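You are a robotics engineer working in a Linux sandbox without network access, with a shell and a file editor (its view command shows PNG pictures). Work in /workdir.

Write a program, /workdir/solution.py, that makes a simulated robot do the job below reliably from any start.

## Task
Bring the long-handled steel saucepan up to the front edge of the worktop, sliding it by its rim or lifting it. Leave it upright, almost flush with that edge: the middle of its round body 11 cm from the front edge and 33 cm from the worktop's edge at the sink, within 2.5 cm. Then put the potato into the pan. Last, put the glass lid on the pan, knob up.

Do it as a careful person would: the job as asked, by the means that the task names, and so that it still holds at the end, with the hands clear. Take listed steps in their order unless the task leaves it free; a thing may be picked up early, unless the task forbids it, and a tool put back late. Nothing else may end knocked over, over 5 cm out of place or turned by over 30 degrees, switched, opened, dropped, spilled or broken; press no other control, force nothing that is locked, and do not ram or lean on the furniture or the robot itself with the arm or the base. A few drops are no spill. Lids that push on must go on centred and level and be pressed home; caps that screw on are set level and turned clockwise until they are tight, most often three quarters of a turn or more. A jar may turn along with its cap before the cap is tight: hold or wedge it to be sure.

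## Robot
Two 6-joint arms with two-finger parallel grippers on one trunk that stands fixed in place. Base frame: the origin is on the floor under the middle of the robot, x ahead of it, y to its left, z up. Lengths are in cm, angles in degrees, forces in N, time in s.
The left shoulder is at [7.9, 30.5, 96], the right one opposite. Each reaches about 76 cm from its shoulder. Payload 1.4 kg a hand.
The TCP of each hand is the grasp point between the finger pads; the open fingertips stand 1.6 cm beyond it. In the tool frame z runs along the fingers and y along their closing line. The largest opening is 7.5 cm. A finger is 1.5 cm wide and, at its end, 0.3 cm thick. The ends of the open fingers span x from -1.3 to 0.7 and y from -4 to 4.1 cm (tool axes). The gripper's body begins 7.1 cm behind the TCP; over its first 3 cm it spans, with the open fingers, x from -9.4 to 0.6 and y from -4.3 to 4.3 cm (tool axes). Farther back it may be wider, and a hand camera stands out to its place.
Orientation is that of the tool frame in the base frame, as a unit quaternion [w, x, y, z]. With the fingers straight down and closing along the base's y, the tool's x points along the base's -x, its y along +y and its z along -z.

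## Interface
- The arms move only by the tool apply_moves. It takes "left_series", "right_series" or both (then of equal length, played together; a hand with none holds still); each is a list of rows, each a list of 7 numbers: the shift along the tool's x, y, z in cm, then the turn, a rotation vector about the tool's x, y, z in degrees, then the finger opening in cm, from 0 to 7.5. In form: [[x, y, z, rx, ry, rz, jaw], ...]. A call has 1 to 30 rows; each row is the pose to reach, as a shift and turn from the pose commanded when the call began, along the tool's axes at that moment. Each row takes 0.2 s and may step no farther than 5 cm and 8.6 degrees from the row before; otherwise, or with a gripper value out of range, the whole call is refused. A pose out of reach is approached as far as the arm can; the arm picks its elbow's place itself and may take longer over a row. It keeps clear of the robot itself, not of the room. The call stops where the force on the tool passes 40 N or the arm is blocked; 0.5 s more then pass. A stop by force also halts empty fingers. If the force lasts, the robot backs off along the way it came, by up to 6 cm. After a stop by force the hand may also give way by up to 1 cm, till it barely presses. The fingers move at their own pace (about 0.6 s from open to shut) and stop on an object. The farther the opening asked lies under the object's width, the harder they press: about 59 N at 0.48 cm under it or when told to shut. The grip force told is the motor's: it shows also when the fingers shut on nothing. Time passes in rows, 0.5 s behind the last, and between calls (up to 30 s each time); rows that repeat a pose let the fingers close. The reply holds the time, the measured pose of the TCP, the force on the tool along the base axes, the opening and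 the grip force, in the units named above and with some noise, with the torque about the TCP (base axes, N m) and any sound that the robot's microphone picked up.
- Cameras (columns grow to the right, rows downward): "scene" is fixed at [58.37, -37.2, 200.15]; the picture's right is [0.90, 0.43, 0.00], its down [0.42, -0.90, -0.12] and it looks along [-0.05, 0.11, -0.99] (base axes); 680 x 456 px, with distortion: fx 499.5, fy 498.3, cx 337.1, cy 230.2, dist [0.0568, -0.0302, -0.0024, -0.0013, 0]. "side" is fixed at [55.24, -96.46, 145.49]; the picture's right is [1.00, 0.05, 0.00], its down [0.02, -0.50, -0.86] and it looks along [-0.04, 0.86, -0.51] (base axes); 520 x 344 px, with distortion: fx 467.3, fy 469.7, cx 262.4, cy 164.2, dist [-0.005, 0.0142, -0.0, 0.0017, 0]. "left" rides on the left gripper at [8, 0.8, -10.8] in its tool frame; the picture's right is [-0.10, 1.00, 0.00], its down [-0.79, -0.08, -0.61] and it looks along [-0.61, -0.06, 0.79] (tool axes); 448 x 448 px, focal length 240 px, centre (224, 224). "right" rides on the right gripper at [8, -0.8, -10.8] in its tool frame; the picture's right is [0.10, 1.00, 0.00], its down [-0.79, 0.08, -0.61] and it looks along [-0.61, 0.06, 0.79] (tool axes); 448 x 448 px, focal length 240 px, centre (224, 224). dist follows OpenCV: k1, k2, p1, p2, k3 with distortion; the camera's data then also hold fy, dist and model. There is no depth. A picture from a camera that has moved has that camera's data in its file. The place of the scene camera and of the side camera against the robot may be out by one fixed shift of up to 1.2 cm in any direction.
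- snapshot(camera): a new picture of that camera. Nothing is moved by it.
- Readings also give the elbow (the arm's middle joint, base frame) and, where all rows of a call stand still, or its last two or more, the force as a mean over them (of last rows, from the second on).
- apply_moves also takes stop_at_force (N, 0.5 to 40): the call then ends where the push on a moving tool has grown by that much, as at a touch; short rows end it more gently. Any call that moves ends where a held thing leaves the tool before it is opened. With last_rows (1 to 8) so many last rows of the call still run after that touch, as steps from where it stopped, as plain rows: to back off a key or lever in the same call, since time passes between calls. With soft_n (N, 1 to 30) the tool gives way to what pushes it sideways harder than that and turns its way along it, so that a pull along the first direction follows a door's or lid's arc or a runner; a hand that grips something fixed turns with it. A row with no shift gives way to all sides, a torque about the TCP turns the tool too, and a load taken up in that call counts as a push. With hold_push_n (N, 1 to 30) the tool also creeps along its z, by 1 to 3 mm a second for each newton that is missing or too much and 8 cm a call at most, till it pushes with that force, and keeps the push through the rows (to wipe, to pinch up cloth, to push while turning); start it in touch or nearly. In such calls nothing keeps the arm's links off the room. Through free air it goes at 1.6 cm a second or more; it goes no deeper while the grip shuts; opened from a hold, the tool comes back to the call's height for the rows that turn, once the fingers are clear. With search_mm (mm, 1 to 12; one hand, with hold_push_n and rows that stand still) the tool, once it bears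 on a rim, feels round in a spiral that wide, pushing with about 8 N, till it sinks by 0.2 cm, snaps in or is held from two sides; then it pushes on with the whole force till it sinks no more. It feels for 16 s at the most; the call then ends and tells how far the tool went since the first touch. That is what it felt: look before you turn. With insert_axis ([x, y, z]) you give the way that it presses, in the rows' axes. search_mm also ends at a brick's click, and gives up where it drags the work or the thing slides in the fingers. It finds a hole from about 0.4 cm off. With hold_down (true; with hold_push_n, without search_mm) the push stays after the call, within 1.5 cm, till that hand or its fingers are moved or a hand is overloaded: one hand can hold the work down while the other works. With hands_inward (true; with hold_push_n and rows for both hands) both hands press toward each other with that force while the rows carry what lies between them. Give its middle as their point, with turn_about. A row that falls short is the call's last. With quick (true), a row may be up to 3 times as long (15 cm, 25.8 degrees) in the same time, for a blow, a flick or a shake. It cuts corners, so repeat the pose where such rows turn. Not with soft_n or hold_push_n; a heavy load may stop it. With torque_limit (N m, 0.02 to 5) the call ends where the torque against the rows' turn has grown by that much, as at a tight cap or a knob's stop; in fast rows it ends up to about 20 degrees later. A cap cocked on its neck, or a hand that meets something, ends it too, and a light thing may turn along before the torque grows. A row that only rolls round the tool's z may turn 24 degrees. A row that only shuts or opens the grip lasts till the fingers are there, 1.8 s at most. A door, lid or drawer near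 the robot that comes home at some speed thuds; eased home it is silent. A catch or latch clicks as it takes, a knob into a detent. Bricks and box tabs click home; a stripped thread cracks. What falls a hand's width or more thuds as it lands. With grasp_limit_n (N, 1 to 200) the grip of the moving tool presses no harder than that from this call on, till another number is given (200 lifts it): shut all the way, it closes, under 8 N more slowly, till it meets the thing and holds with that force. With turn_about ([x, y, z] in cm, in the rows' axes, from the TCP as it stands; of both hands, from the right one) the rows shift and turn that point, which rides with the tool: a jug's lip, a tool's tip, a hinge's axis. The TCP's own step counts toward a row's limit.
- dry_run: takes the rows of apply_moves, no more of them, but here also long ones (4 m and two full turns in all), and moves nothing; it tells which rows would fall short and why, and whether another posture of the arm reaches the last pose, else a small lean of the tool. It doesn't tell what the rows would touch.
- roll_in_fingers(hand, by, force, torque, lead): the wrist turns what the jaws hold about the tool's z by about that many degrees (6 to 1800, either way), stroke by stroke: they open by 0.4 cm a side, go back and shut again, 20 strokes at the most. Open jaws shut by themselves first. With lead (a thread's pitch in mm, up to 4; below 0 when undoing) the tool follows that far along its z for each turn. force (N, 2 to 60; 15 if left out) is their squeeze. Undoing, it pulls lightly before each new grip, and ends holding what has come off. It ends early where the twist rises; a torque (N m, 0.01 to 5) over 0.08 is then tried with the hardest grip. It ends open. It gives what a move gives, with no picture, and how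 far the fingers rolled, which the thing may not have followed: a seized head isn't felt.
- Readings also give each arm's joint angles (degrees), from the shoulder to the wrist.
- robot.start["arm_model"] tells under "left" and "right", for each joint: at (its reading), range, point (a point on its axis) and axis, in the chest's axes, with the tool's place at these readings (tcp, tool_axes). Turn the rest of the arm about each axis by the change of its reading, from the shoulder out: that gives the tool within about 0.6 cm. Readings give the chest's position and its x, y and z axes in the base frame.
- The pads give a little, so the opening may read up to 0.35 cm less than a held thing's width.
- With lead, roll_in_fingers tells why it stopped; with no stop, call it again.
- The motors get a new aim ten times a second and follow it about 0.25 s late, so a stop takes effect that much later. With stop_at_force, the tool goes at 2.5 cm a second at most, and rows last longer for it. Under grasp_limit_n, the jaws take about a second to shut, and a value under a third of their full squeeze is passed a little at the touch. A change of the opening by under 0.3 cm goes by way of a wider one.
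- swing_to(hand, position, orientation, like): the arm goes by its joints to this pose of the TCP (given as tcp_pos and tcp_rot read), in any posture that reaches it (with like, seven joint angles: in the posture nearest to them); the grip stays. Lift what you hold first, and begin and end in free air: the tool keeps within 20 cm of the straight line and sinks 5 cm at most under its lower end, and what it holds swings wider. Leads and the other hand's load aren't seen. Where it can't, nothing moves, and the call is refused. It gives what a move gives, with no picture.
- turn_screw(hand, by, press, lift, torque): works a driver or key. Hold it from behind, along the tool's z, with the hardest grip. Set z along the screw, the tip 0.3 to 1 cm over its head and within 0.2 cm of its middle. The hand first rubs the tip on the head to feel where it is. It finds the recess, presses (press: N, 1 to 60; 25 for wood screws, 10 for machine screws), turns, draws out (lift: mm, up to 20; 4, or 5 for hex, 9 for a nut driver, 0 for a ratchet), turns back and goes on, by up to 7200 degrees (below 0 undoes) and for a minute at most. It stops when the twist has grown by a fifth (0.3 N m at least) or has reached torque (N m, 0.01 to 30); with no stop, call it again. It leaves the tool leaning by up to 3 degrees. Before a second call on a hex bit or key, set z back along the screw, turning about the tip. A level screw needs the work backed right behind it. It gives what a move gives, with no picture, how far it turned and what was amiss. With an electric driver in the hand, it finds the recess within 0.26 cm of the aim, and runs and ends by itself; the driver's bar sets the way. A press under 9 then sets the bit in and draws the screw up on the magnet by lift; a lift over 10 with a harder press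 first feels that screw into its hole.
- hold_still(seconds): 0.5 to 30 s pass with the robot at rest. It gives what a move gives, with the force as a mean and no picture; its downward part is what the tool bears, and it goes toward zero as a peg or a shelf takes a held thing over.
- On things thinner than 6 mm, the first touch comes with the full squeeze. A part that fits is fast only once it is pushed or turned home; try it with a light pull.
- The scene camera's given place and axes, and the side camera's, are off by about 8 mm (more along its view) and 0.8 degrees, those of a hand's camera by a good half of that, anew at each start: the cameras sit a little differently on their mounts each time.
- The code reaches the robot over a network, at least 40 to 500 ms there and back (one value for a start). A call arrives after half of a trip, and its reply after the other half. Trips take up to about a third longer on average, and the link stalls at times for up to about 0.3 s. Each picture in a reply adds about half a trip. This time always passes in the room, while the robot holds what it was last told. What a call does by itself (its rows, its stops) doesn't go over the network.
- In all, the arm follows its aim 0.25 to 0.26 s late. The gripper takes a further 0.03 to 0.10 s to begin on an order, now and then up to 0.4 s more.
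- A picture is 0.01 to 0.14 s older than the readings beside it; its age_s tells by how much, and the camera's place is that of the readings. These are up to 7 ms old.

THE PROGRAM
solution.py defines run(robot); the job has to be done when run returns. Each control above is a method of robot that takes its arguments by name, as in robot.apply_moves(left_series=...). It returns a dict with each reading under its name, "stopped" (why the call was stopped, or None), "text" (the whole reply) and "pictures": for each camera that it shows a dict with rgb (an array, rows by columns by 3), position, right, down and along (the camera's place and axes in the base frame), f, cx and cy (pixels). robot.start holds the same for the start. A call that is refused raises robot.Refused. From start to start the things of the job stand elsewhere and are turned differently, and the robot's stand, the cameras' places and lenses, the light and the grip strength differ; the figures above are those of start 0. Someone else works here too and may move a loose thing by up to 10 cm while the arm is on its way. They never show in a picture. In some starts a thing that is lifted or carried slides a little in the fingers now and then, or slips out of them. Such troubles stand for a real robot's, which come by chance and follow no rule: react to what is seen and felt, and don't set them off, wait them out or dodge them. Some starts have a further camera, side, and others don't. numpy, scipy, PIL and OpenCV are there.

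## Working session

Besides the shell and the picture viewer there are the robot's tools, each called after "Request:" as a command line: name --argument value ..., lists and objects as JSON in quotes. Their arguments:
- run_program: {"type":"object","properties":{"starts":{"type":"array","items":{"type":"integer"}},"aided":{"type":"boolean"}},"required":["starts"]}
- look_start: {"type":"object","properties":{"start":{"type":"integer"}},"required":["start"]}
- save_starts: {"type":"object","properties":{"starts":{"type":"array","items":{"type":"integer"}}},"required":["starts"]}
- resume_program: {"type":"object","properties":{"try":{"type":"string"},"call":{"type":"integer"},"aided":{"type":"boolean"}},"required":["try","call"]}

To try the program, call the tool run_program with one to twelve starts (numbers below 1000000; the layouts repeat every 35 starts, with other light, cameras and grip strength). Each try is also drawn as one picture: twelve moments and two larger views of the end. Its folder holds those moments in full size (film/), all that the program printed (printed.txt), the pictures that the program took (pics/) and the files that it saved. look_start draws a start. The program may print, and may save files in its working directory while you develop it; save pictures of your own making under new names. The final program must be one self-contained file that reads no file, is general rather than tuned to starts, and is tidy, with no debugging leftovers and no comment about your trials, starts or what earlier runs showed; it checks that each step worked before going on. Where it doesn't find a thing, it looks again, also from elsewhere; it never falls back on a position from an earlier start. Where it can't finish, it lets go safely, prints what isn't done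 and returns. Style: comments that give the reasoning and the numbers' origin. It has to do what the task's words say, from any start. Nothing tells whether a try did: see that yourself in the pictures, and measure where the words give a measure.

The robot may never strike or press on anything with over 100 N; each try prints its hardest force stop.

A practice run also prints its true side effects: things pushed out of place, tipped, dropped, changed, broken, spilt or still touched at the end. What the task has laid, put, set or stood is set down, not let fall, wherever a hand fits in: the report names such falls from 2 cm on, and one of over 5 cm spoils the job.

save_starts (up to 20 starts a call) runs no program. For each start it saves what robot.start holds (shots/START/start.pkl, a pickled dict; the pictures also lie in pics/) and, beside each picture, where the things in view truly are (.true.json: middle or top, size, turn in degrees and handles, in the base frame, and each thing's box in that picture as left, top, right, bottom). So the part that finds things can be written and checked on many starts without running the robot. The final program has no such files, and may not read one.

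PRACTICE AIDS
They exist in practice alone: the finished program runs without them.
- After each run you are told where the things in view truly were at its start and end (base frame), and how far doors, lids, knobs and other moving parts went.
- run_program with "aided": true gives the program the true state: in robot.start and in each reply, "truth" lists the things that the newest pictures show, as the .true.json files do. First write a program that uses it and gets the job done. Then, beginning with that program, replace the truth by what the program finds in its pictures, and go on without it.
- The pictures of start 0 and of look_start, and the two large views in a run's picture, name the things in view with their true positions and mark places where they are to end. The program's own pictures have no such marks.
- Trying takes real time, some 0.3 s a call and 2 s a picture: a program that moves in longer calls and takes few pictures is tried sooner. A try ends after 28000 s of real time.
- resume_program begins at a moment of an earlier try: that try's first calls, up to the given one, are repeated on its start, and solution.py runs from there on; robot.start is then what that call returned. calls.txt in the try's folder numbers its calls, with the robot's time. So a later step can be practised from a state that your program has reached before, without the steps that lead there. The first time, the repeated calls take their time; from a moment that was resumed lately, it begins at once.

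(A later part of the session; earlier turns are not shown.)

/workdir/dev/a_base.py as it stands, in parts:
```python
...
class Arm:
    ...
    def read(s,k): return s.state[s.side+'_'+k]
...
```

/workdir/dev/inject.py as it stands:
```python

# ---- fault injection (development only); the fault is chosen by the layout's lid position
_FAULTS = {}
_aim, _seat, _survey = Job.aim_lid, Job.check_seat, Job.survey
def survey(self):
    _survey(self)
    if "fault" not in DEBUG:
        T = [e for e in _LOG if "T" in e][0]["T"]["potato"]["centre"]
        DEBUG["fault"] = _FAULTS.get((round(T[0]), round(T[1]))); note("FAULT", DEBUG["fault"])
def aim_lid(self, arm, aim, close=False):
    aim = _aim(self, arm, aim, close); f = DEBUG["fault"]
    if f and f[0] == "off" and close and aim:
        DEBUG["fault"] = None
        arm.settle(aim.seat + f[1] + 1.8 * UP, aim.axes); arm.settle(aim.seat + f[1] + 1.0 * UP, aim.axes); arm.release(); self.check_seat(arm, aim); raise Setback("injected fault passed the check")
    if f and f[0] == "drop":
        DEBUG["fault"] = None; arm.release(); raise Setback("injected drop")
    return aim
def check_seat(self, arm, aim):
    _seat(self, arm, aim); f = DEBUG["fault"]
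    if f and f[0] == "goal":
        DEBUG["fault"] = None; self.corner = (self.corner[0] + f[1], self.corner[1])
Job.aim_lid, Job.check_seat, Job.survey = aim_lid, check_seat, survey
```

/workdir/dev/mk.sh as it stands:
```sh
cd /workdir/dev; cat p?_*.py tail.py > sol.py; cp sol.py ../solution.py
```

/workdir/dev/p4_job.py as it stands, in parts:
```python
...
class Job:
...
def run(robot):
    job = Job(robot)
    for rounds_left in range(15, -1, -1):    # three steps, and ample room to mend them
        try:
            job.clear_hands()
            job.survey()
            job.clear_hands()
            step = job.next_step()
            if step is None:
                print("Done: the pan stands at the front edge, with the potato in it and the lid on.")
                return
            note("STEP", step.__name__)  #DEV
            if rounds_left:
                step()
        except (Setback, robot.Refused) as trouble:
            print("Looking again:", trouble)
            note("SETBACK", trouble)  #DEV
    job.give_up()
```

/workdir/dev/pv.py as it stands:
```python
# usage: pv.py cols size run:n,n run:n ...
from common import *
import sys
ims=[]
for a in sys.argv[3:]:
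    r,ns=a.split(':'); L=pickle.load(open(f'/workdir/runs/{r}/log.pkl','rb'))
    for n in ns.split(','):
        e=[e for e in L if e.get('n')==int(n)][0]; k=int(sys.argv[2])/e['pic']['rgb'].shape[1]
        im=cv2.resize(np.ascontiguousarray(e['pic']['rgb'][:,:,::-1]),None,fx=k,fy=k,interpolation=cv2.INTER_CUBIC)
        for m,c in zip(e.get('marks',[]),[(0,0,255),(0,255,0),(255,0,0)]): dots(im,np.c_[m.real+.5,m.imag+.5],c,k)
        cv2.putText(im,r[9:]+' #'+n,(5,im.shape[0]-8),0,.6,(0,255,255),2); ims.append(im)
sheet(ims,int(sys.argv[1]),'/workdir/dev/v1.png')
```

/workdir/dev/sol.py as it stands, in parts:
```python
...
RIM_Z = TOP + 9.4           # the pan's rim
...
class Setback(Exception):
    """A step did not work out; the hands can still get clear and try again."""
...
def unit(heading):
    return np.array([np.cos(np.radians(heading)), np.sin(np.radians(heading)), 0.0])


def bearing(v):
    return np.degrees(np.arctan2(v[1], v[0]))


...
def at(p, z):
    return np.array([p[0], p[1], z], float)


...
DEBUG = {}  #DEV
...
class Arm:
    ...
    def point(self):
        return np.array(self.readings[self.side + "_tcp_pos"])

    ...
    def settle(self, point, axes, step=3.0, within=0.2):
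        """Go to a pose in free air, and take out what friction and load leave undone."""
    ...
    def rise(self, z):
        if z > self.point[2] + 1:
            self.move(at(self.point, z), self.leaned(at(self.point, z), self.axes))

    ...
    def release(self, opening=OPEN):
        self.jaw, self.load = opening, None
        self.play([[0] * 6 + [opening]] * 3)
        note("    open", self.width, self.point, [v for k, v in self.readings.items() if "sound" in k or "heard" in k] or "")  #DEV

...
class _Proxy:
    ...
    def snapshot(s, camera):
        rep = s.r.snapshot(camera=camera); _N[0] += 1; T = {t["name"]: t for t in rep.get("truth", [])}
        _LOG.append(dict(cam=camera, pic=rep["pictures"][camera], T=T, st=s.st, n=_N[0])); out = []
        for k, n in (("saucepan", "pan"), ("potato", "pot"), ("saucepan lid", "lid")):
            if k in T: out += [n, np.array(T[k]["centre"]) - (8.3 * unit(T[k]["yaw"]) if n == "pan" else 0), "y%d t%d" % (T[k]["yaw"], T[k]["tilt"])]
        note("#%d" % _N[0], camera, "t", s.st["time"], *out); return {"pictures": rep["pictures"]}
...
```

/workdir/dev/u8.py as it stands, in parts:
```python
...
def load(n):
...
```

Request:
run_program --starts '[1005,1006,1007,1008,1009,1010,1011,1012,1013,1014,1015,1016]'

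```text
start 1005: the program ran to its end; ended at 239 s after 161 calls; force stops 0; side effects: none; picture: runs/025_start1005/film.png
truly, at the start (base frame, cm): saucepan middle [62.8, -25.2, 94.9], turned -90.0 degrees; long worktop top [47.0, 27.0, 90.0], turned -90.0 degrees; potato middle [44.8, -44.0, 92.6], turned -179.0 degrees; saucepan lid middle [48.3, 10.0, 92.9], turned 180.0 degrees; dishwasher start button middle [35.4, -38.6, 79.1], slid to -0.0 (shut 0.0, open 0.2); dishwasher program dial middle [34.5, -10.8, 79.7], turned to 0.0 degrees (shut 0.0, open 240.0); cutlery drawer middle [53.2, 45.5, 72.7], slid to 0.0 (shut 0.0, open 46.0); bottle brush middle [63.5, 15.0, 93.2], turned -92.0 degrees
truly, at the end (base frame, cm): saucepan middle [50.1, -20.5, 94.9], turned -42.0 degrees; long worktop top [47.0, 27.0, 90.0], turned -90.0 degrees; potato middle [44.1, -14.8, 93.1], turned -155.0 degrees; saucepan lid middle [43.9, -15.0, 101.5], turned 111.0 degrees
truly, parts that move: dishwasher start button slides from 0 (shut) to 2 (open) mm: -0 at the start, -0 to -0 on the way, -0 at the end; dishwasher program dial turns from 0 (shut) to 240 (open) degrees: 0 at the start, 0 to 0 on the way, 0 at the end; cutlery drawer slides from 0 (shut) to 460 (open) mm: 0 at the start, 0 to 0 on the way, 0 at the end; dishwasher power button slides from 0 (shut) to 2 (open) mm: -0 at the start, -0 to -0 on the way, -0 at the end
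Looking again: the lid slipped out of the fingers
Looking again: the lid slipped out of the fingers
Looking again: the lid does not lie level in the rim
Done: the pan stands at the front edge, with the potato in it and the lid on.

start 1006: the program ran to its end; ended at 154 s after 100 calls; force stops 0; side effects: none; picture: runs/025_start1006/film.png
truly, at the start (base frame, cm): saucepan middle [70.7, -34.4, 94.9], turned -90.0 degrees; long worktop top [47.0, 27.0, 90.0], turned -90.0 degrees; potato middle [52.6, -43.9, 92.6], turned -116.0 degrees; saucepan lid middle [50.0, 8.0, 92.9], turned -90.0 degrees; dishwasher start button middle [35.4, -38.6, 79.1], slid to -0.0 (shut 0.0, open 0.2); cutlery drawer middle [53.2, 45.5, 72.7], slid to 0.0 (shut 0.0, open 46.0); bottle brush middle [63.5, 15.0, 93.2], turned -92.0 degrees
truly, at the end (base frame, cm): saucepan middle [49.8, -19.0, 94.9], turned -42.0 degrees; long worktop top [47.0, 27.0, 90.0], turned -90.0 degrees; potato middle [44.1, -14.2, 93.1], turned 28.0 degrees; saucepan lid middle [43.7, -13.4, 101.6], turned -113.0 degrees
truly, parts that move: dishwasher start button slides from 0 (shut) to 2 (open) mm: -0 at the start, -0 to -0 on the way, -0 at the end; cutlery drawer slides from 0 (shut) to 460 (open) mm: 0 at the start, 0 to 0 on the way, 0 at the end; dishwasher program dial turns from 0 (shut) to 240 (open) degrees: 0 at the start, 0 to 0 on the way, 0 at the end
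Looking again: the lid is not where it was
Done: the pan stands at the front edge, with the potato in it and the lid on.

start 1007: the program ran to its end; ended at 134 s after 91 calls; force stops 0; side effects: none; picture: runs/025_start1007/film.png
truly, at the start (base frame, cm): saucepan middle [64.7, 5.1, 94.9], turned -90.0 degrees; long worktop top [42.0, 57.0, 90.0], turned -90.0 degrees; potato middle [41.0, -14.7, 92.6], turned -14.0 degrees; saucepan lid middle [44.0, 44.0, 92.9], turned 5.0 degrees; colander tray middle [55.5, -55.5, 85.2], turned -90.0 degrees; dishwasher power button middle [30.4, 25.0, 79.1], slid to -0.0 (shut 0.0, open 0.2); dishwasher program dial middle [29.5, 19.3, 79.7], turned to 0.0 degrees (shut 0.0, open 240.0); bottle brush middle [58.5, 45.0, 93.2], turned -92.0 degrees; waste cover middle [62.2, -54.2, 67.6], turned -90.0 degrees; dish brush middle [65.5, 42.0, 92.0], turned -86.0 degrees
truly, at the end (base frame, cm): saucepan middle [44.9, 9.4, 94.9], turned -42.0 degrees; long worktop top [42.0, 57.0, 90.0], turned -90.0 degrees; potato middle [40.6, 14.8, 93.1], turned -22.0 degrees; saucepan lid middle [38.6, 14.8, 101.6], turned -41.0 degrees; colander tray middle [55.5, -55.5, 85.2], turned -90.0 degrees; bottle brush middle [58.5, 45.0, 93.2], turned -92.0 degrees
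truly, parts that move: dishwasher power button slides from 0 (shut) to 2 (open) mm: -0 at the start, -0 to -0 on the way, -0 at the end; dishwasher program dial turns from 0 (shut) to 240 (open) degrees: 0 at the start, 0 to 0 on the way, 0 at the end; tap spout turns from 0 (shut) to 50 (open) degrees: 0 at the start, 0 to 0 on the way, 0 at the end; cutlery drawer slides from 0 (shut) to 460 (open) mm: 0 at the start, 0 to 0 on the way, 0 at the end
Done: the pan stands at the front edge, with the potato in it and the lid on.

start 1008: the program ran to its end; ended at 135 s after 84 calls; force stops 0; side effects: none; picture: runs/025_start1008/film.png
truly, at the start (base frame, cm): saucepan middle [60.2, -8.8, 94.9], turned -90.0 degrees; long worktop top [47.0, 42.0, 90.0], turned -90.0 degrees; potato middle [40.3, -23.5, 92.6], turned 32.0 degrees; saucepan lid middle [47.8, 22.4, 92.9], turned 175.0 degrees; dishwasher start button middle [35.4, -23.6, 79.1], slid to -0.0 (shut 0.0, open 0.2); dishwasher program dial middle [34.5, 4.3, 79.7], turned to 0.0 degrees (shut 0.0, open 240.0); bottle brush middle [63.5, 30.0, 93.2], turned -92.0 degrees; cutlery drawer middle [53.2, 60.5, 72.7], slid to 0.0 (shut 0.0, open 46.0); dish brush middle [70.5, 27.0, 92.0], turned -86.0 degrees
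truly, at the end (base frame, cm): saucepan middle [48.7, -6.4, 94.9], turned -60.0 degrees; long worktop top [47.0, 42.0, 90.0], turned -90.0 degrees; potato middle [44.9, 0.8, 93.1], turned 43.0 degrees; saucepan lid middle [44.4, 0.8, 101.6], turned 152.0 degrees
truly, parts that move: dishwasher start button slides from 0 (shut) to 2 (open) mm: -0 at the start, -0 to -0 on the way, -0 at the end; dishwasher program dial turns from 0 (shut) to 240 (open) degrees: 0 at the start, 0 to 0 on the way, 0 at the end; cutlery drawer slides from 0 (shut) to 460 (open) mm: 0 at the start, 0 to 0 on the way, 0 at the end
Done: the pan stands at the front edge, with the potato in it and the lid on.

start 1009: the program ran to its end; ended at 134 s after 89 calls; force stops 0; side effects: none; picture: runs/025_start1009/film.png
truly, at the start (base frame, cm): saucepan middle [65.9, -14.4, 94.9], turned -90.0 degrees; long worktop top [47.0, 42.0, 90.0], turned -90.0 degrees; potato middle [49.3, -24.7, 92.6], turned -84.0 degrees; saucepan lid middle [50.0, 23.0, 92.9], turned -90.0 degrees; dishwasher start button middle [35.4, -23.6, 79.1], slid to -0.0 (shut 0.0, open 0.2); bottle brush middle [63.5, 30.0, 93.2], turned -92.0 degrees; cutlery drawer middle [53.2, 60.5, 72.7], slid to 0.0 (shut 0.0, open 46.0); dish brush middle [70.5, 27.0, 92.0], turned -86.0 degrees
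truly, at the end (base frame, cm): saucepan middle [50.0, -4.3, 94.9], turned -43.0 degrees; long worktop top [47.0, 42.0, 90.0], turned -90.0 degrees; potato middle [45.1, 1.3, 93.1], turned 46.0 degrees; saucepan lid middle [44.0, 1.3, 101.5], turned -118.0 degrees
truly, parts that move: dishwasher start button slides from 0 (shut) to 2 (open) mm: -0 at the start, -0 to -0 on the way, -0 at the end; cutlery drawer slides from 0 (shut) to 460 (open) mm: 0 at the start, 0 to 0 on the way, 0 at the end; dishwasher program dial turns from 0 (shut) to 240 (open) degrees: 0 at the start, 0 to 0 on the way, 0 at the end
Done: the pan stands at the front edge, with the potato in it and the lid on.

start 1010: the program ran to its end; ended at 161 s after 86 calls; force stops 0; side effects: none; picture: runs/025_start1010/film.png
truly, at the start (base frame, cm): saucepan middle [70.7, -26.0, 94.9], turned -90.0 degrees; potato middle [43.2, -34.1, 92.6], turned 88.0 degrees; saucepan lid middle [48.8, 11.9, 92.9], turned -6.0 degrees; dishwasher start button middle [35.4, -33.5, 79.1], slid to -0.0 (shut 0.0, open 0.2); cutlery drawer middle [53.2, 50.5, 72.7], slid to 0.0 (shut 0.0, open 46.0); bottle brush middle [63.5, 20.0, 93.2], turned -92.0 degrees
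truly, at the end (base frame, cm): saucepan middle [49.7, -15.4, 94.9], turned -41.0 degrees; potato middle [43.4, -9.3, 93.1], turned -147.0 degrees; saucepan lid middle [43.5, -9.9, 101.5], turned -34.0 degrees
truly, parts that move: dishwasher start button slides from 0 (shut) to 2 (open) mm: -0 at the start, -0 to -0 on the way, -0 at the end; cutlery drawer slides from 0 (shut) to 460 (open) mm: 0 at the start, 0 to 0 on the way, 0 at the end; dishwasher program dial turns from 0 (shut) to 240 (open) degrees: 0 at the start, 0 to 0 on the way, 0 at the end
Done: the pan stands at the front edge, with the potato in it and the lid on.

start 1011: the program ran to its end; ended at 196 s after 127 calls; force stops 0; side effects: none; picture: runs/025_start1011/film.png
truly, at the start (base frame, cm): saucepan middle [62.2, -7.7, 94.9], turned -90.0 degrees; long worktop top [42.0, 47.0, 90.0], turned -90.0 degrees; potato middle [35.3, -24.6, 92.6], turned 149.0 degrees; saucepan lid middle [43.4, 29.5, 92.9], turned -179.0 degrees; colander tray middle [55.5, -65.5, 85.2], turned -90.0 degrees; bottle brush middle [58.5, 35.0, 93.2], turned -92.0 degrees; waste cover middle [62.2, -64.2, 67.6], turned -90.0 degrees; dishwasher power button middle [30.4, 15.0, 79.1], slid to -0.0 (shut 0.0, open 0.2); dishwasher program dial middle [29.5, 9.3, 79.7], turned to 0.0 degrees (shut 0.0, open 240.0); cutlery drawer middle [48.2, 65.5, 72.7], slid to 0.0 (shut 0.0, open 46.0)
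truly, at the end (base frame, cm): saucepan middle [43.9, -2.4, 94.9], turned -57.0 degrees; long worktop top [42.0, 47.0, 90.0], turned -90.0 degrees; potato middle [38.6, 4.9, 93.1], turned -130.0 degrees; saucepan lid middle [39.3, 4.5, 101.5], turned 140.0 degrees; colander tray middle [55.5, -65.5, 85.2], turned -90.0 degrees; bottle brush middle [58.5, 35.0, 93.2], turned -92.0 degrees
truly, parts that move: dishwasher power button slides from 0 (shut) to 2 (open) mm: -0 at the start, -0 to -0 on the way, -0 at the end; dishwasher program dial turns from 0 (shut) to 240 (open) degrees: 0 at the start, 0 to 0 on the way, 0 at the end; cutlery drawer slides from 0 (shut) to 460 (open) mm: 0 at the start, 0 to 0 on the way, 0 at the end; tap spout turns from 0 (shut) to 50 (open) degrees: 0 at the start, 0 to 0 on the way, 0 at the end
Looking again: the pan has been moved
Done: the pan stands at the front edge, with the potato in it and the lid on.

start 1012: the program ran to its end; ended at 204 s after 105 calls; force stops 0; side effects: none; picture: runs/025_start1012/film.png
truly, at the start (base frame, cm): saucepan middle [64.7, -30.7, 94.9], turned -90.0 degrees; potato middle [46.0, -34.3, 92.6], turned 37.0 degrees; saucepan lid middle [53.7, 5.1, 92.9], turned 87.0 degrees; dishwasher start button middle [40.4, -33.5, 79.1], slid to -0.0 (shut 0.0, open 0.2); dishwasher program dial middle [39.5, -5.7, 79.7], turned to 0.0 degrees (shut 0.0, open 240.0); dishwasher power button middle [40.4, 0.0, 79.1], slid to -0.0 (shut 0.0, open 0.2); cutlery drawer middle [58.2, 50.5, 72.7], slid to 0.0 (shut 0.0, open 46.0); bottle brush middle [68.5, 20.0, 93.2], turned -92.0 degrees
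truly, at the end (base frame, cm): saucepan middle [53.7, -17.1, 94.9], turned -56.0 degrees; potato middle [48.5, -10.8, 93.1], turned 31.0 degrees; saucepan lid middle [49.0, -10.2, 101.5], turned 89.0 degrees
truly, parts that move: dishwasher start button slides from 0 (shut) to 2 (open) mm: -0 at the start, -0 to -0 on the way, -0 at the end; dishwasher program dial turns from 0 (shut) to 240 (open) degrees: 0 at the start, 0 to 0 on the way, 0 at the end; dishwasher power button slides from 0 (shut) to 2 (open) mm: -0 at the start, -0 to -0 on the way, -0 at the end; cutlery drawer slides from 0 (shut) to 460 (open) mm: 0 at the start, 0 to 0 on the way, 0 at the end
Done: the pan stands at the front edge, with the potato in it and the lid on.

start 1013: the program ran to its end; ended at 247 s after 155 calls; force stops 0; side effects: none; picture: runs/025_start1013/film.png
truly, at the start (base frame, cm): saucepan middle [68.7, -21.2, 94.9], turned -90.0 degrees; long worktop top [52.0, 37.0, 90.0], turned -90.0 degrees; potato middle [49.5, -33.0, 92.6], turned -17.0 degrees; saucepan lid middle [54.1, 15.2, 92.9], turned -90.0 degrees; dishwasher start button middle [40.4, -28.5, 79.1], slid to -0.0 (shut 0.0, open 0.2); dishwasher power button middle [40.4, 5.1, 79.1], slid to -0.0 (shut 0.0, open 0.2); dishwasher program dial middle [39.5, -0.7, 79.7], turned to 0.0 degrees (shut 0.0, open 240.0); bottle brush middle [68.5, 25.0, 93.2], turned -92.0 degrees; cutlery drawer middle [58.2, 55.5, 72.7], slid to 0.0 (shut 0.0, open 46.0)
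truly, at the end (base frame, cm): saucepan middle [54.7, -10.9, 94.9], turned -46.0 degrees; long worktop top [52.0, 37.0, 90.0], turned -90.0 degrees; potato middle [49.9, -4.5, 93.1], turned 34.0 degrees; saucepan lid middle [48.9, -5.0, 101.5], turned -113.0 degrees
truly, parts that move: dishwasher start button slides from 0 (shut) to 2 (open) mm: -0 at the start, -0 to -0 on the way, -0 at the end; dishwasher power button slides from 0 (shut) to 2 (open) mm: -0 at the start, -0 to -0 on the way, -0 at the end; dishwasher program dial turns from 0 (shut) to 240 (open) degrees: 0 at the start, 0 to 0 on the way, 0 at the end; cutlery drawer slides from 0 (shut) to 460 (open) mm: 0 at the start, 0 to 0 on the way, 0 at the end
Looking again: the pan has been moved
Looking again: the lid slipped out of the fingers
Done: the pan stands at the front edge, with the potato in it and the lid on.

start 1014: the program ran to its end; ended at 185 s after 123 calls; force stops 0; side effects: none; picture: runs/025_start1014/film.png
truly, at the start (base frame, cm): saucepan middle [68.3, -20.5, 94.9], turned -90.0 degrees; potato middle [44.8, -28.3, 92.6], turned 27.0 degrees; saucepan lid middle [48.2, 15.9, 92.9], turned -94.0 degrees; dishwasher start button middle [35.4, -23.6, 79.1], slid to -0.0 (shut 0.0, open 0.2); bottle brush middle [63.5, 30.0, 93.2], turned -92.0 degrees; cutlery drawer middle [53.2, 60.5, 72.7], slid to 0.0 (shut 0.0, open 46.0); dish brush middle [70.5, 27.0, 92.0], turned -86.0 degrees
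truly, at the end (base frame, cm): saucepan middle [49.0, -5.9, 94.9], turned -47.0 degrees; potato middle [43.5, 0.2, 93.1], turned 42.0 degrees; saucepan lid middle [43.3, 0.0, 101.5], turned -113.0 degrees
truly, parts that move: dishwasher start button slides from 0 (shut) to 2 (open) mm: -0 at the start, -0 to -0 on the way, -0 at the end; cutlery drawer slides from 0 (shut) to 460 (open) mm: 0 at the start, 0 to 0 on the way, 0 at the end; dishwasher program dial turns from 0 (shut) to 240 (open) degrees: 0 at the start, 0 to 0 on the way, 0 at the end
Looking again: the lid slipped out of the fingers
Done: the pan stands at the front edge, with the potato in it and the lid on.

start 1015: the program ran to its end; ended at 232 s after 148 calls; force stops 0; side effects: none; picture: runs/025_start1015/film.png
truly, at the start (base frame, cm): saucepan middle [72.0, -34.1, 94.9], turned -90.0 degrees; long worktop top [47.0, 22.0, 90.0], turned -90.0 degrees; potato middle [45.2, -45.6, 92.6], turned -173.0 degrees; saucepan lid middle [50.0, 3.0, 92.9], turned -90.0 degrees; dishwasher program dial middle [34.5, -15.7, 79.7], turned to 0.0 degrees (shut 0.0, open 240.0); cutlery drawer middle [53.2, 40.5, 72.7], slid to 0.0 (shut 0.0, open 46.0); bottle brush middle [63.5, 10.0, 93.2], turned -92.0 degrees
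truly, at the end (base frame, cm): saucepan middle [52.1, -24.7, 94.9], turned -37.0 degrees; long worktop top [47.0, 22.0, 90.0], turned -90.0 degrees; potato middle [46.0, -19.7, 93.1], turned -161.0 degrees; saucepan lid middle [45.5, -19.7, 101.5], turned -119.0 degrees
truly, parts that move: dishwasher program dial turns from 0 (shut) to 240 (open) degrees: 0 at the start, 0 to 0 on the way, 0 at the end; cutlery drawer slides from 0 (shut) to 460 (open) mm: 0 at the start, 0 to 0 on the way, 0 at the end
Looking again: the pan has been moved
Done: the pan stands at the front edge, with the potato in it and the lid on.

start 1016: the program ran to its end; ended at 125 s after 85 calls; force stops 0; side effects: none; picture: runs/025_start1016/film.png
truly, at the start (base frame, cm): saucepan middle [65.5, -24.2, 94.9], turned -90.0 degrees; long worktop top [47.0, 32.0, 90.0], turned -90.0 degrees; potato middle [49.9, -34.0, 92.6], turned 178.0 degrees; saucepan lid middle [50.0, 13.0, 92.9], turned -90.0 degrees; dishwasher start button middle [35.4, -33.5, 79.1], slid to -0.0 (shut 0.0, open 0.2); cutlery drawer middle [53.2, 50.5, 72.7], slid to 0.0 (shut 0.0, open 46.0); dishwasher program dial middle [34.5, -5.7, 79.7], turned to 0.0 degrees (shut 0.0, open 240.0); bottle brush middle [63.5, 20.0, 93.2], turned -92.0 degrees
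truly, at the end (base frame, cm): saucepan middle [51.1, -14.9, 94.9], turned -31.0 degrees; long worktop top [47.0, 32.0, 90.0], turned -90.0 degrees; potato middle [44.1, -10.8, 93.1], turned -147.0 degrees; saucepan lid middle [44.0, -10.6, 101.5], turned -110.0 degrees
truly, parts that move: dishwasher start button slides from 0 (shut) to 2 (open) mm: -0 at the start, -0 to -0 on the way, -0 at the end; cutlery drawer slides from 0 (shut) to 460 (open) mm: 0 at the start, 0 to 0 on the way, 0 at the end; dishwasher program dial turns from 0 (shut) to 240 (open) degrees: 0 at the start, 0 to 0 on the way, 0 at the end
Done: the pan stands at the front edge, with the potato in it and the lid on.
```

```bash
cd /workdir/dev; cat > meas.py <<'EOF'
import pickle,sys,numpy as np
G=pickle.load(open('/workdir/dev/goals.pkl','rb'))
for l in sys.stdin:
    s,px,py,yaw,qx,qy,lx,ly=map(float,l.split()); a=np.radians(yaw); c=np.array([px,py])-8.3*np.array([np.cos(a),np.sin(a)])
    print(int(s),'pan off %.1f  potato from pan axis %.1f  lid off %.1f'%(np.linalg.norm(c-G[int(s)%35][:2]),np.hypot(qx-c[0],qy-c[1]),np.hypot(lx-c[0],ly-c[1])))
EOF
python3 meas.py <<'EOF'
1005 50.1 -20.5 -42 44.1 -14.8 43.9 -15.0
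1006 49.8 -19.0 -42 44.1 -14.2 43.7 -13.4
1007 44.9 9.4 -42 40.6 14.8 38.6 14.8
1008 48.7 -6.4 -60 44.9 0.8 44.4 0.8
1009 50.0 -4.3 -43 45.1 1.3 44.0 1.3
1010 49.7 -15.4 -41 43.4 -9.3 43.5 -9.9
1011 43.9 -2.4 -57 38.6 4.9 39.3 4.5
1012 53.7 -17.1 -56 48.5 -10.8 49.0 -10.2
1013 54.7 -10.9 -46 49.9 -4.5 48.9 -5.0
1014 49.0 -5.9 -47 43.5 0.2 43.3 0.0
1015 52.1 -24.7 -37 46.0 -19.7 45.5 -19.7
1016 51.1 -14.9 -31 44.1 -10.8 44.0 -10.6
EOF
ls ../runs/025_start1005 ; ls ../runs/025_start1005/pics | grep png | paste -sd' '
```

```text
1005 pan off 0.1  potato from pan axis 0.2  lid off 0.1
1006 pan off 1.6  potato from pan axis 0.9  lid off 0.1
1007 pan off 0.3  potato from pan axis 1.9  lid off 0.2
1008 pan off 1.0  potato from pan axis 0.4  lid off 0.2
1009 pan off 1.4  potato from pan axis 1.2  lid off 0.1
1010 pan off 0.6  potato from pan axis 0.7  lid off 0.1
1011 pan off 0.6  potato from pan axis 0.9  lid off 0.1
1012 pan off 0.2  potato from pan axis 0.8  lid off 0.1
1013 pan off 0.1  potato from pan axis 1.1  lid off 0.1
1014 pan off 0.7  potato from pan axis 0.2  lid off 0.2
1015 pan off 1.5  potato from pan axis 0.5  lid off 0.0
1016 pan off 0.6  potato from pan axis 0.2  lid off 0.0
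calls.txt
film
film.png
pics
printed.txt
solution.py
000_left.png 000_right.png 000_scene.png 000_side.png 009_scene.png 013_right.png 019_right.png 033_scene.png 036_right.png 041_right.png 044_right.png 054_right.png 066_scene.png 072_right.png 077_right.png 079_right.png 082_right.png 095_scene.png 099_right.png 102_right.png 105_right.png 107_right.png 117_scene.png 120_right.png 124_right.png 126_right.png 128_right.png 139_right.png 141_right.png 143_right.png 152_right.png 155_scene.png 158_right.png 160_right.png 163_right.png 165_right.png 174_right.png 177_right.png 189_right.png 191_scene.png
```

View /workdir/runs/025_start1005/film.png

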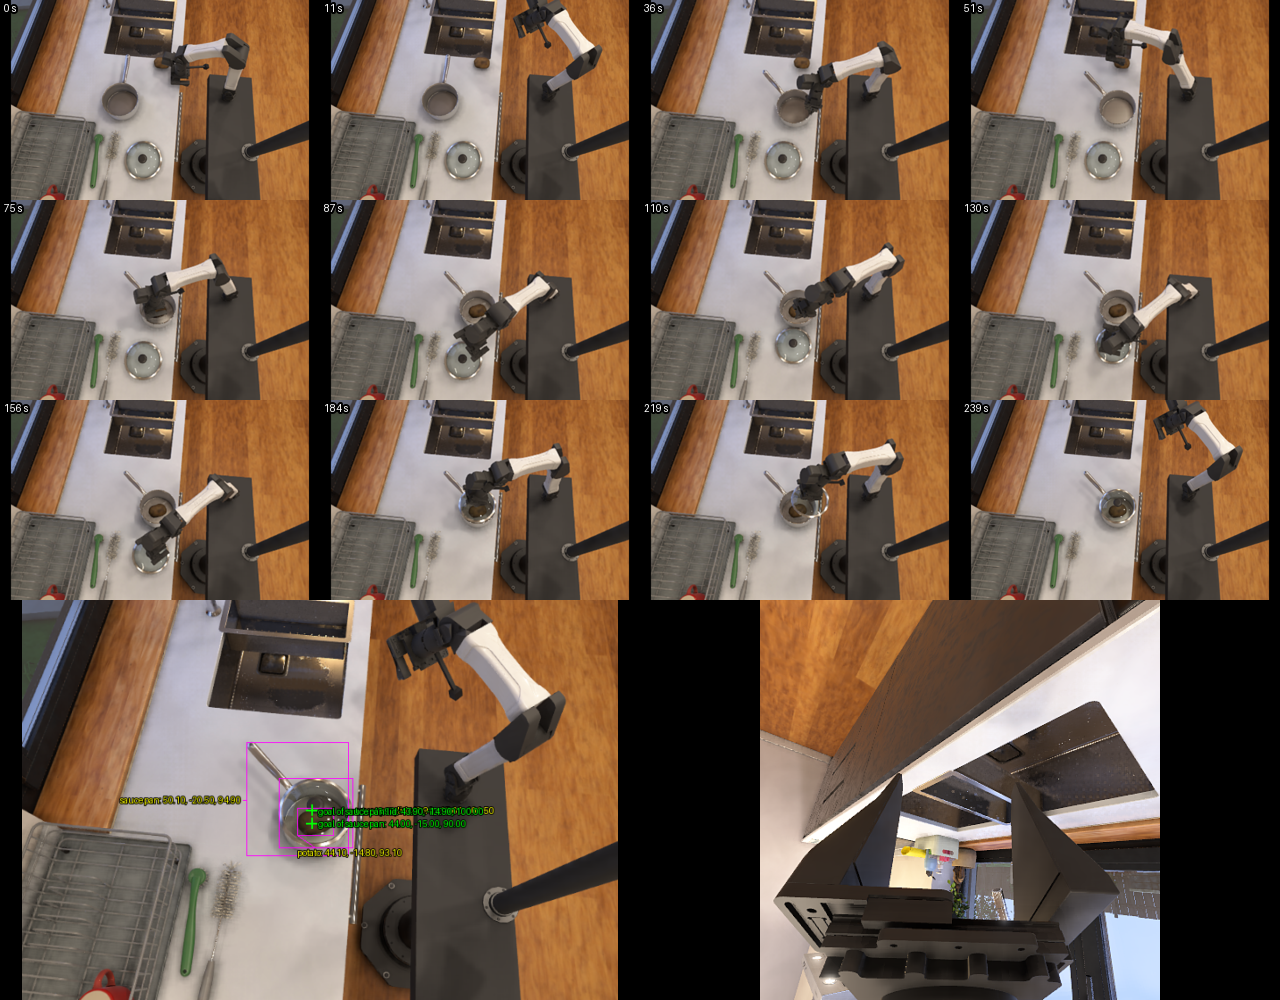

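```bash
cd /workdir/runs/025_start1005; python3 - <<'EOF'
import cv2,numpy as np
ims=[]
for n in '082 107 128 139 141 143 152 189'.split():
    im=cv2.resize(cv2.imread(f'pics/{n}_right.png'),(380,380)); cv2.putText(im,n,(5,370),0,.7,(0,255,255),2); ims.append(im)
cv2.imwrite('/workdir/dev/v1.png',np.vstack([np.hstack(ims[:4]),np.hstack(ims[4:])]))
EOF
sed -n 72,104p calls.txt | paste -sd';'
```

```text
72 106.6 s apply_moves;73 107.4 s apply_moves;74 110.1 s apply_moves;75 111.5 s apply_moves;76 115.7 s apply_moves;77 115.8 s snapshot;78 121.6 s apply_moves;79 122.6 s apply_moves;80 122.7 s snapshot;81 126.1 s apply_moves;82 126.9 s apply_moves;83 127.1 s snapshot;84 129.8 s apply_moves;85 129.9 s snapshot;86 131.8 s apply_moves;87 131.9 s snapshot;88 134.6 s apply_moves;89 135.7 s apply_moves;90 136.7 s apply_moves;91 138.6 s apply_moves;92 139.8 s apply_moves;93 141.2 s apply_moves;94 146.2 s apply_moves;95 146.3 s snapshot;96 152.3 s apply_moves;97 153.3 s apply_moves;98 153.4 s snapshot;99 155.8 s apply_moves;100 156.6 s apply_moves;101 156.6 s snapshot;102 159.1 s apply_moves;103 159.2 s snapshot;104 160.9 s apply_moves
```

View /workdir/dev/v1.png

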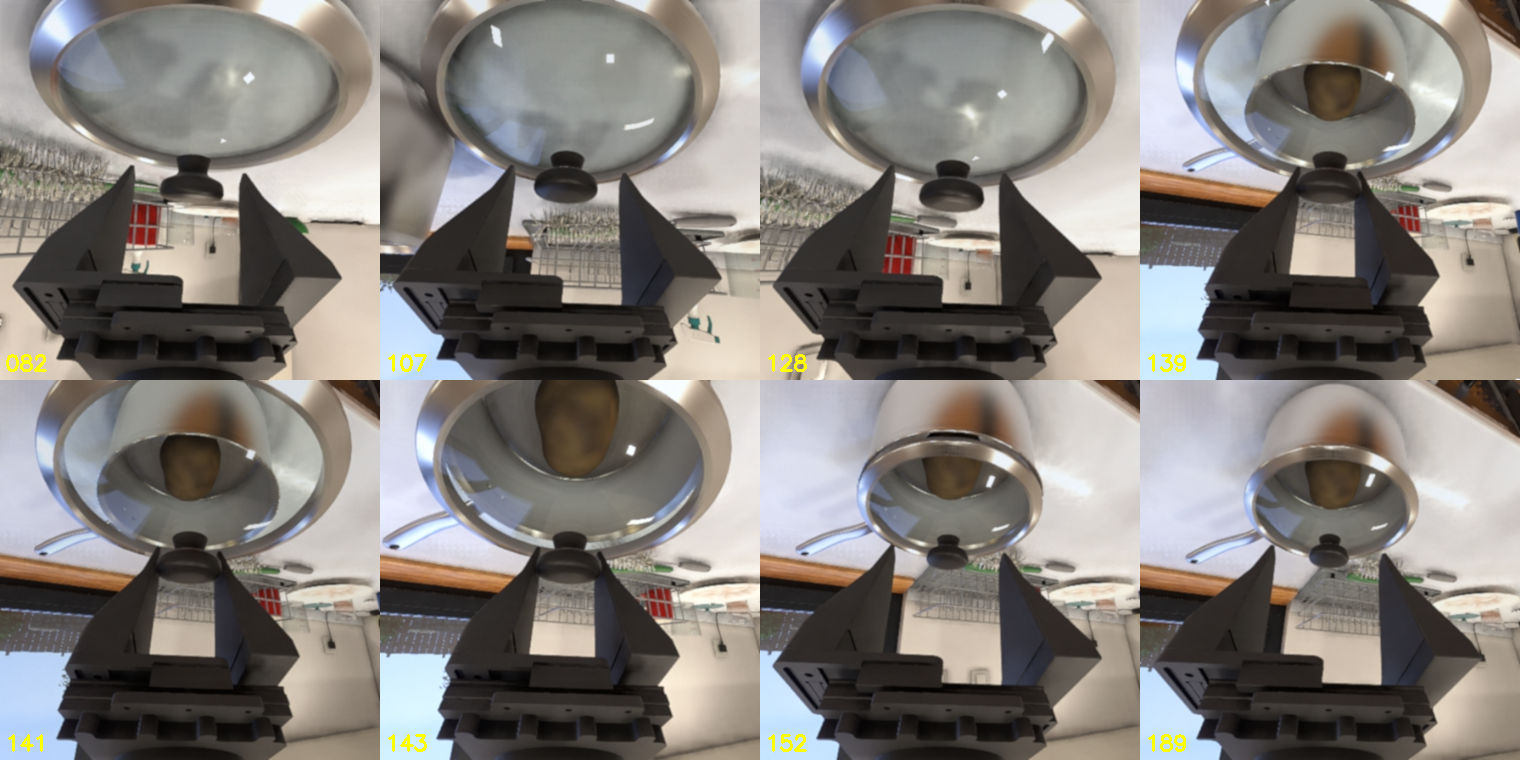

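```bash
cd /workdir/dev; cp ../solution.py bak3/solution_run025.py; sed -n 64,72p ../runs/025_start1005/calls.txt | paste -sd';'
cat > ../solution.py <<'EOF'
import numpy as np
def run(robot):
    s=robot.start
    print(s["time"], s["right_tcp_pos"], s["right_gripper_width"], s["right_wrist_force"], [l for l in s["text"].split("\n") if "sound" in l or "thud" in l or "stop" in l])
    for t in robot.snapshot(camera="right")["truth"]:
        if "saucepan" in t["name"]: print(t["name"], t["centre"], t["yaw"], t["tilt"])
EOF
```

```text
64 96.4 s snapshot;65 98.3 s apply_moves;66 98.4 s snapshot;67 100.9 s apply_moves;68 102.1 s apply_moves;69 103.1 s apply_moves;70 104.1 s apply_moves;71 105.9 s apply_moves;72 106.6 s apply_moves
```

Request:
resume_program --try "025_start1005" --call 90 --aided true

```text
start 1005: the program ran to its end; ended at 137 s after 1 calls; force stops 0; side effects: saucepan lid is still touched; saucepan lid was dropped, not set down; saucepan lid was let fall 8 cm into its place; picture: runs/026_start1005/film.png
truly, at the start (base frame, cm): saucepan middle [62.8, -25.2, 94.9], turned -90.0 degrees; long worktop top [47.0, 27.0, 90.0], turned -90.0 degrees; potato middle [44.8, -44.0, 92.6], turned -179.0 degrees; saucepan lid middle [48.3, 10.0, 92.9], turned 180.0 degrees; dishwasher start button middle [35.4, -38.6, 79.1], slid to -0.0 (shut 0.0, open 0.2); dishwasher program dial middle [34.5, -10.8, 79.7], turned to 0.0 degrees (shut 0.0, open 240.0); cutlery drawer middle [53.2, 45.5, 72.7], slid to 0.0 (shut 0.0, open 46.0); bottle brush middle [63.5, 15.0, 93.2], turned -92.0 degrees
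truly, at the end (base frame, cm): saucepan middle [50.1, -20.5, 94.9], turned -42.0 degrees; long worktop top [47.0, 27.0, 90.0], turned -90.0 degrees; potato middle [44.1, -14.8, 93.1], turned -155.0 degrees; saucepan lid middle [44.1, 2.5, 94.9], turned 168.0 degrees; bottle brush middle [63.5, 15.0, 93.2], turned -92.0 degrees; dish brush middle [70.5, 12.0, 92.0], turned -86.0 degrees
truly, parts that move: dishwasher start button slides from 0 (shut) to 2 (open) mm: -0 at the start, -0 to -0 on the way, -0 at the end; dishwasher program dial turns from 0 (shut) to 240 (open) degrees: 0 at the start, 0 to 0 on the way, 0 at the end; cutlery drawer slides from 0 (shut) to 460 (open) mm: 0 at the start, 0 to 0 on the way, 0 at the end
136.7 [44.23, 3.21, 98.23] 3.97 [-6.9, -6.7, -6.6] []
saucepan [50.1, -20.5, 94.9] -42.0 0
saucepan lid [44.1, 2.5, 94.9] 168.0 1
```

Request:
resume_program --try "025_start1005" --call 91 --aided true

```text
start 1005: the program ran to its end; ended at 139 s after 1 calls; force stops 0; side effects: saucepan lid was dropped, not set down; saucepan lid was let fall 12 cm into its place; picture: runs/027_start1005/film.png
truly, at the start (base frame, cm): saucepan middle [62.8, -25.2, 94.9], turned -90.0 degrees; long worktop top [47.0, 27.0, 90.0], turned -90.0 degrees; potato middle [44.8, -44.0, 92.6], turned -179.0 degrees; saucepan lid middle [48.3, 10.0, 92.9], turned 180.0 degrees; dishwasher start button middle [35.4, -38.6, 79.1], slid to -0.0 (shut 0.0, open 0.2); dishwasher program dial middle [34.5, -10.8, 79.7], turned to 0.0 degrees (shut 0.0, open 240.0); cutlery drawer middle [53.2, 45.5, 72.7], slid to 0.0 (shut 0.0, open 46.0); bottle brush middle [63.5, 15.0, 93.2], turned -92.0 degrees
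truly, at the end (base frame, cm): saucepan middle [50.1, -20.5, 94.9], turned -42.0 degrees; long worktop top [47.0, 27.0, 90.0], turned -90.0 degrees; potato middle [44.1, -14.8, 93.1], turned -155.0 degrees; saucepan lid middle [45.1, 7.2, 93.6], turned 166.0 degrees; bottle brush middle [63.5, 15.0, 93.2], turned -92.0 degrees; dish brush middle [70.5, 12.0, 92.0], turned -86.0 degrees
truly, parts that move: dishwasher start button slides from 0 (shut) to 2 (open) mm: -0 at the start, -0 to -0 on the way, -0 at the end; dishwasher program dial turns from 0 (shut) to 240 (open) degrees: 0 at the start, 0 to 0 on the way, 0 at the end; cutlery drawer slides from 0 (shut) to 460 (open) mm: 0 at the start, 0 to 0 on the way, 0 at the end
138.6 [45.26, 6.4, 110.14] 4.11 [5.7, 4.8, 2.5] []
saucepan [50.1, -20.5, 94.9] -42.0 0
saucepan lid [45.1, 6.9, 93.8] 168.0 2
```

```bash
cd /workdir/dev; cat > inject2.py <<'EOF'

_line, _pick = Job.line_up_lid, Job.pick_potato
def line_up_lid(self, arm, aim):
    f = DEBUG["fault"]
    if f and f[0] == "mid":
        DEBUG["fault"] = None
        arm.settle(at(aim.seat + f[1] * unit(bearing(arm.point - aim.seat)), arm.point[2] - 0.7), arm.axes, within=0.5); arm.release(); raise Setback("injected drop")
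    return _line(self, arm, aim)
def pick_potato(self, into_pan):
    r = _pick(self, into_pan); f = DEBUG["fault"]; arm = r[0]
    if f and f[0] == "potato":
        DEBUG["fault"] = None; arm.rise(RIM_Z + 6); arm.release(); raise Setback("injected drop")
    return r
Job.line_up_lid, Job.pick_potato = line_up_lid, pick_potato
_FAULTS.update({(50,-34):("mid",15), (45,-40):("mid",11), (42,-30):("potato",)})
EOF
sh mk.sh; cat inject.py inject2.py >> ../solution.py; sed -i 's/range(15, -1, -1)/range(6, -1, -1)/' ../solution.py
```

```text
(no output)
```

Request:
run_program --starts '[456,426,464]' --aided true

```text
start 456: the program ran to its end; ended at 393 s after 213 calls; force stops 0; side effects: saucepan lid was dropped, not set down; saucepan lid was let fall 8 cm into its place; picture: runs/028_start456/film.png
truly, at the start (base frame, cm): saucepan middle [65.5, -24.2, 94.9], turned -90.0 degrees; long worktop top [47.0, 32.0, 90.0], turned -90.0 degrees; potato middle [49.9, -34.0, 92.6], turned 178.0 degrees; saucepan lid middle [50.0, 13.0, 92.9], turned -90.0 degrees; dishwasher start button middle [35.4, -33.5, 79.1], slid to -0.0 (shut 0.0, open 0.2); cutlery drawer middle [53.2, 50.5, 72.7], slid to 0.0 (shut 0.0, open 46.0); bottle brush middle [63.5, 20.0, 93.2], turned -92.0 degrees
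truly, at the end (base frame, cm): saucepan middle [51.9, -15.2, 94.9], turned -31.0 degrees; long worktop top [47.0, 32.0, 90.0], turned -90.0 degrees; potato middle [45.5, -10.7, 93.1], turned -146.0 degrees; saucepan lid middle [48.9, 5.6, 96.7], turned -86.0 degrees
truly, parts that move: dishwasher start button slides from 0 (shut) to 2 (open) mm: -0 at the start, -0 to -0 on the way, -0 at the end; cutlery drawer slides from 0 (shut) to 460 (open) mm: 0 at the start, 0 to 0 on the way, 0 at the end; dishwasher program dial turns from 0 (shut) to 240 (open) degrees: 0 at the start, 0 to 0 on the way, 0 at the end; dishwasher power button slides from 0 (shut) to 2 (open) mm: -0 at the start, -0 to -0 on the way, -0 at the end
Looking again: the pan has been moved
Looking again: injected drop
Looking again: the lid can't be found
Looking again: the lid can't be found
Not done: the lid is not on the pan

start 426: the program ran to its end; ended at 377 s after 211 calls; force stops 0; side effects: saucepan lid was let fall 4 cm into its place; picture: runs/028_start426/film.png
truly, at the start (base frame, cm): saucepan middle [70.1, -25.8, 94.9], turned -90.0 degrees; long worktop top [47.0, 27.0, 90.0], turned -90.0 degrees; potato middle [45.1, -39.8, 92.6], turned 168.0 degrees; saucepan lid middle [50.0, 8.0, 92.9], turned -90.0 degrees; dishwasher start button middle [35.4, -38.6, 79.1], slid to -0.0 (shut 0.0, open 0.2); dishwasher program dial middle [34.5, -10.8, 79.7], turned to 0.0 degrees (shut 0.0, open 240.0); cutlery drawer middle [53.2, 45.5, 72.7], slid to 0.0 (shut 0.0, open 46.0); bottle brush middle [63.5, 15.0, 93.2], turned -92.0 degrees
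truly, at the end (base frame, cm): saucepan middle [51.0, -20.6, 94.9], turned -40.0 degrees; long worktop top [47.0, 27.0, 90.0], turned -90.0 degrees; potato middle [44.3, -15.1, 93.1], turned -156.0 degrees; saucepan lid middle [48.8, 1.2, 96.7], turned -90.0 degrees
truly, parts that move: dishwasher start button slides from 0 (shut) to 2 (open) mm: -0 at the start, -0 to -0 on the way, -0 at the end; dishwasher program dial turns from 0 (shut) to 240 (open) degrees: 0 at the start, 0 to 0 on the way, 0 at the end; cutlery drawer slides from 0 (shut) to 460 (open) mm: 0 at the start, 0 to 0 on the way, 0 at the end; dishwasher power button slides from 0 (shut) to 2 (open) mm: -0 at the start, -0 to -0 on the way, -0 at the end
Looking again: the pan has been moved
Looking again: injected drop
Looking again: the lid can't be found
Looking again: the lid can't be found
Not done: the lid is not on the pan

start 464: the program ran to its end; ended at 182 s after 103 calls; force stops 0; side effects: none; picture: runs/028_start464/film.png
truly, at the start (base frame, cm): saucepan middle [66.9, -21.3, 94.9], turned -90.0 degrees; long worktop top [47.0, 42.0, 90.0], turned -90.0 degrees; potato middle [42.3, -29.9, 92.6], turned 87.0 degrees; saucepan lid middle [49.7, 27.9, 92.9], turned -90.0 degrees; dishwasher start button middle [35.4, -23.6, 79.1], slid to -0.0 (shut 0.0, open 0.2); bottle brush middle [63.5, 30.0, 93.2], turned -92.0 degrees; cutlery drawer middle [53.2, 60.5, 72.7], slid to 0.0 (shut 0.0, open 46.0); dish brush middle [70.5, 27.0, 92.0], turned -86.0 degrees
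truly, at the end (base frame, cm): saucepan middle [48.5, -6.8, 94.9], turned -61.0 degrees; long worktop top [47.0, 42.0, 90.0], turned -90.0 degrees; potato middle [44.7, 0.6, 93.1], turned 44.0 degrees; saucepan lid middle [44.4, 0.5, 101.5], turned -129.0 degrees
truly, parts that move: dishwasher start button slides from 0 (shut) to 2 (open) mm: -0 at the start, -0 to -0 on the way, -0 at the end; cutlery drawer slides from 0 (shut) to 460 (open) mm: 0 at the start, 0 to 0 on the way, 0 at the end; dishwasher program dial turns from 0 (shut) to 240 (open) degrees: 0 at the start, 0 to 0 on the way, 0 at the end
Looking again: injected drop
Done: the pan stands at the front edge, with the potato in it and the lid on.
```

```bash
cd /workdir/dev; cp bak3/solution_run025.py ../solution.py; for s in 456 426; do awk '/injected/{n=1} n' ../runs/028_start$s/notes.txt | grep "^#" | head -7 | cut -c1-130; done
python3 - <<'EOF'
import re,os
a=[]
for s in (456,426):
    t=open(f'/workdir/runs/028_start{s}/notes.txt').read().split('injected')[1]
    n=re.findall(r'^#(\d+)',t,re.M); a.append(f'028_start{s}:'+','.join([n[0],n[2],n[6]]))
os.system('python3 pv.py 3 500 '+' '.join(a))
EOF
cat > w9.py <<'EOF'
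import glob,re
for f in sorted(glob.glob('/workdir/runs/*/notes.txt')):
    L=open(f).read().split('\n')
    for i,l in enumerate(L):
        if l.startswith('SETBACK') and 'slipped' in l:
            g=max(k for k in range(i) if L[k].startswith('    grip'))
            print(f.split('/')[3], 'moves after grip', i-g-1, [re.findall(r'\[(.*?)\]',x)[0].split()[-1]+'/w'+x.split(' w ')[1][:4] for x in L[g+1:i] if ' w ' in x])
EOF
python3 w9.py
```

```text
#116 scene t 194.60 pan [ 44.79 -10.93  94.9 ] y-31 t0 pot [ 45.5 -10.7  93.1] y-146 t0 lid [48.9  5.6 96.7] y-86 t33
#117 scene t 194.60 pan [ 44.79 -10.93  94.9 ] y-31 t0 pot [ 45.5 -10.7  93.1] y-146 t0 lid [48.9  5.6 96.7] y-86 t33
#120 left t 202.80 pan [ 44.79 -10.93  94.9 ] y-31 t0 pot [ 45.5 -10.7  93.1] y-146 t0 lid [48.9  5.6 96.7] y-86 t33
#123 left t 209.00 pan [ 44.79 -10.93  94.9 ] y-31 t0 pot [ 45.5 -10.7  93.1] y-146 t0 lid [48.9  5.6 96.7] y-86 t33
#126 left t 213.80 pan [ 44.79 -10.93  94.9 ] y-31 t0 pot [ 45.5 -10.7  93.1] y-146 t0 lid [48.9  5.6 96.7] y-86 t33
#130 right t 219.60 pan [ 44.79 -10.93  94.9 ] y-31 t0 pot [ 45.5 -10.7  93.1] y-146 t0 lid [48.9  5.6 96.7] y-86 t33
#133 right t 224.60 pan [ 44.79 -10.93  94.9 ] y-31 t0 pot [ 45.5 -10.7  93.1] y-146 t0 lid [48.9  5.6 96.7] y-86 t33
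#120 scene t 191.40 pan [ 44.64 -15.26  94.9 ] y-40 t0 pot [ 44.3 -15.1  93.1] y-156 t8 lid [48.8  1.2 96.7] y-90 t33
#121 scene t 191.40 pan [ 44.64 -15.26  94.9 ] y-40 t0 pot [ 44.3 -15.1  93.1] y-156 t8 lid [48.8  1.2 96.7] y-90 t33
#124 left t 199.10 pan [ 44.64 -15.26  94.9 ] y-40 t0 pot [ 44.3 -15.1  93.1] y-156 t8 lid [48.8  1.2 96.7] y-90 t33
#127 left t 204.50 pan [ 44.64 -15.26  94.9 ] y-40 t0 pot [ 44.3 -15.1  93.1] y-156 t8 lid [48.8  1.2 96.7] y-90 t33
#130 left t 209.80 pan [ 44.64 -15.26  94.9 ] y-40 t0 pot [ 44.3 -15.1  93.1] y-156 t8 lid [48.8  1.2 96.7] y-90 t33
#134 right t 215.50 pan [ 44.64 -15.26  94.9 ] y-40 t0 pot [ 44.3 -15.1  93.1] y-156 t8 lid [48.8  1.2 96.7] y-90 t33
#137 right t 220.00 pan [ 44.64 -15.26  94.9 ] y-40 t0 pot [ 44.3 -15.1  93.1] y-156 t8 lid [48.8  1.2 96.7] y-90 t33
011_start119 moves after grip 3 ['97.42/w3.98', '97.42/w3.98', '109.89/w0.01']
011_start119 moves after grip 3 ['97.38/w3.96', '97.38/w3.96', '109.91/w0.01']
012_start129 moves after grip 4 ['97./w3.95', '97./w3.95', '97./w3.95', '109.18/w0.01']
013_start135 moves after grip 4 ['97.28/w3.94', '97.28/w3.94', '97.28/w3.94', '108.63/w0.00']
013_start161 moves after grip 4 ['96.53/w3.93', '96.53/w3.93', '96.53/w3.93', '108.62/w0.00']
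014_start149 moves after grip 3 ['96.97/w3.94', '96.97/w3.94', '109.24/w0.00']
021_start420 moves after grip 3 ['96.96/w3.97', '96.96/w3.97', '109.13/w0.00']
021_start424 moves after grip 3 ['97.32/w3.98', '97.32/w3.98', '109.47/w0.00']
022_start442 moves after grip 2 ['98.06/w4.00', '98.06/w0.01']
```

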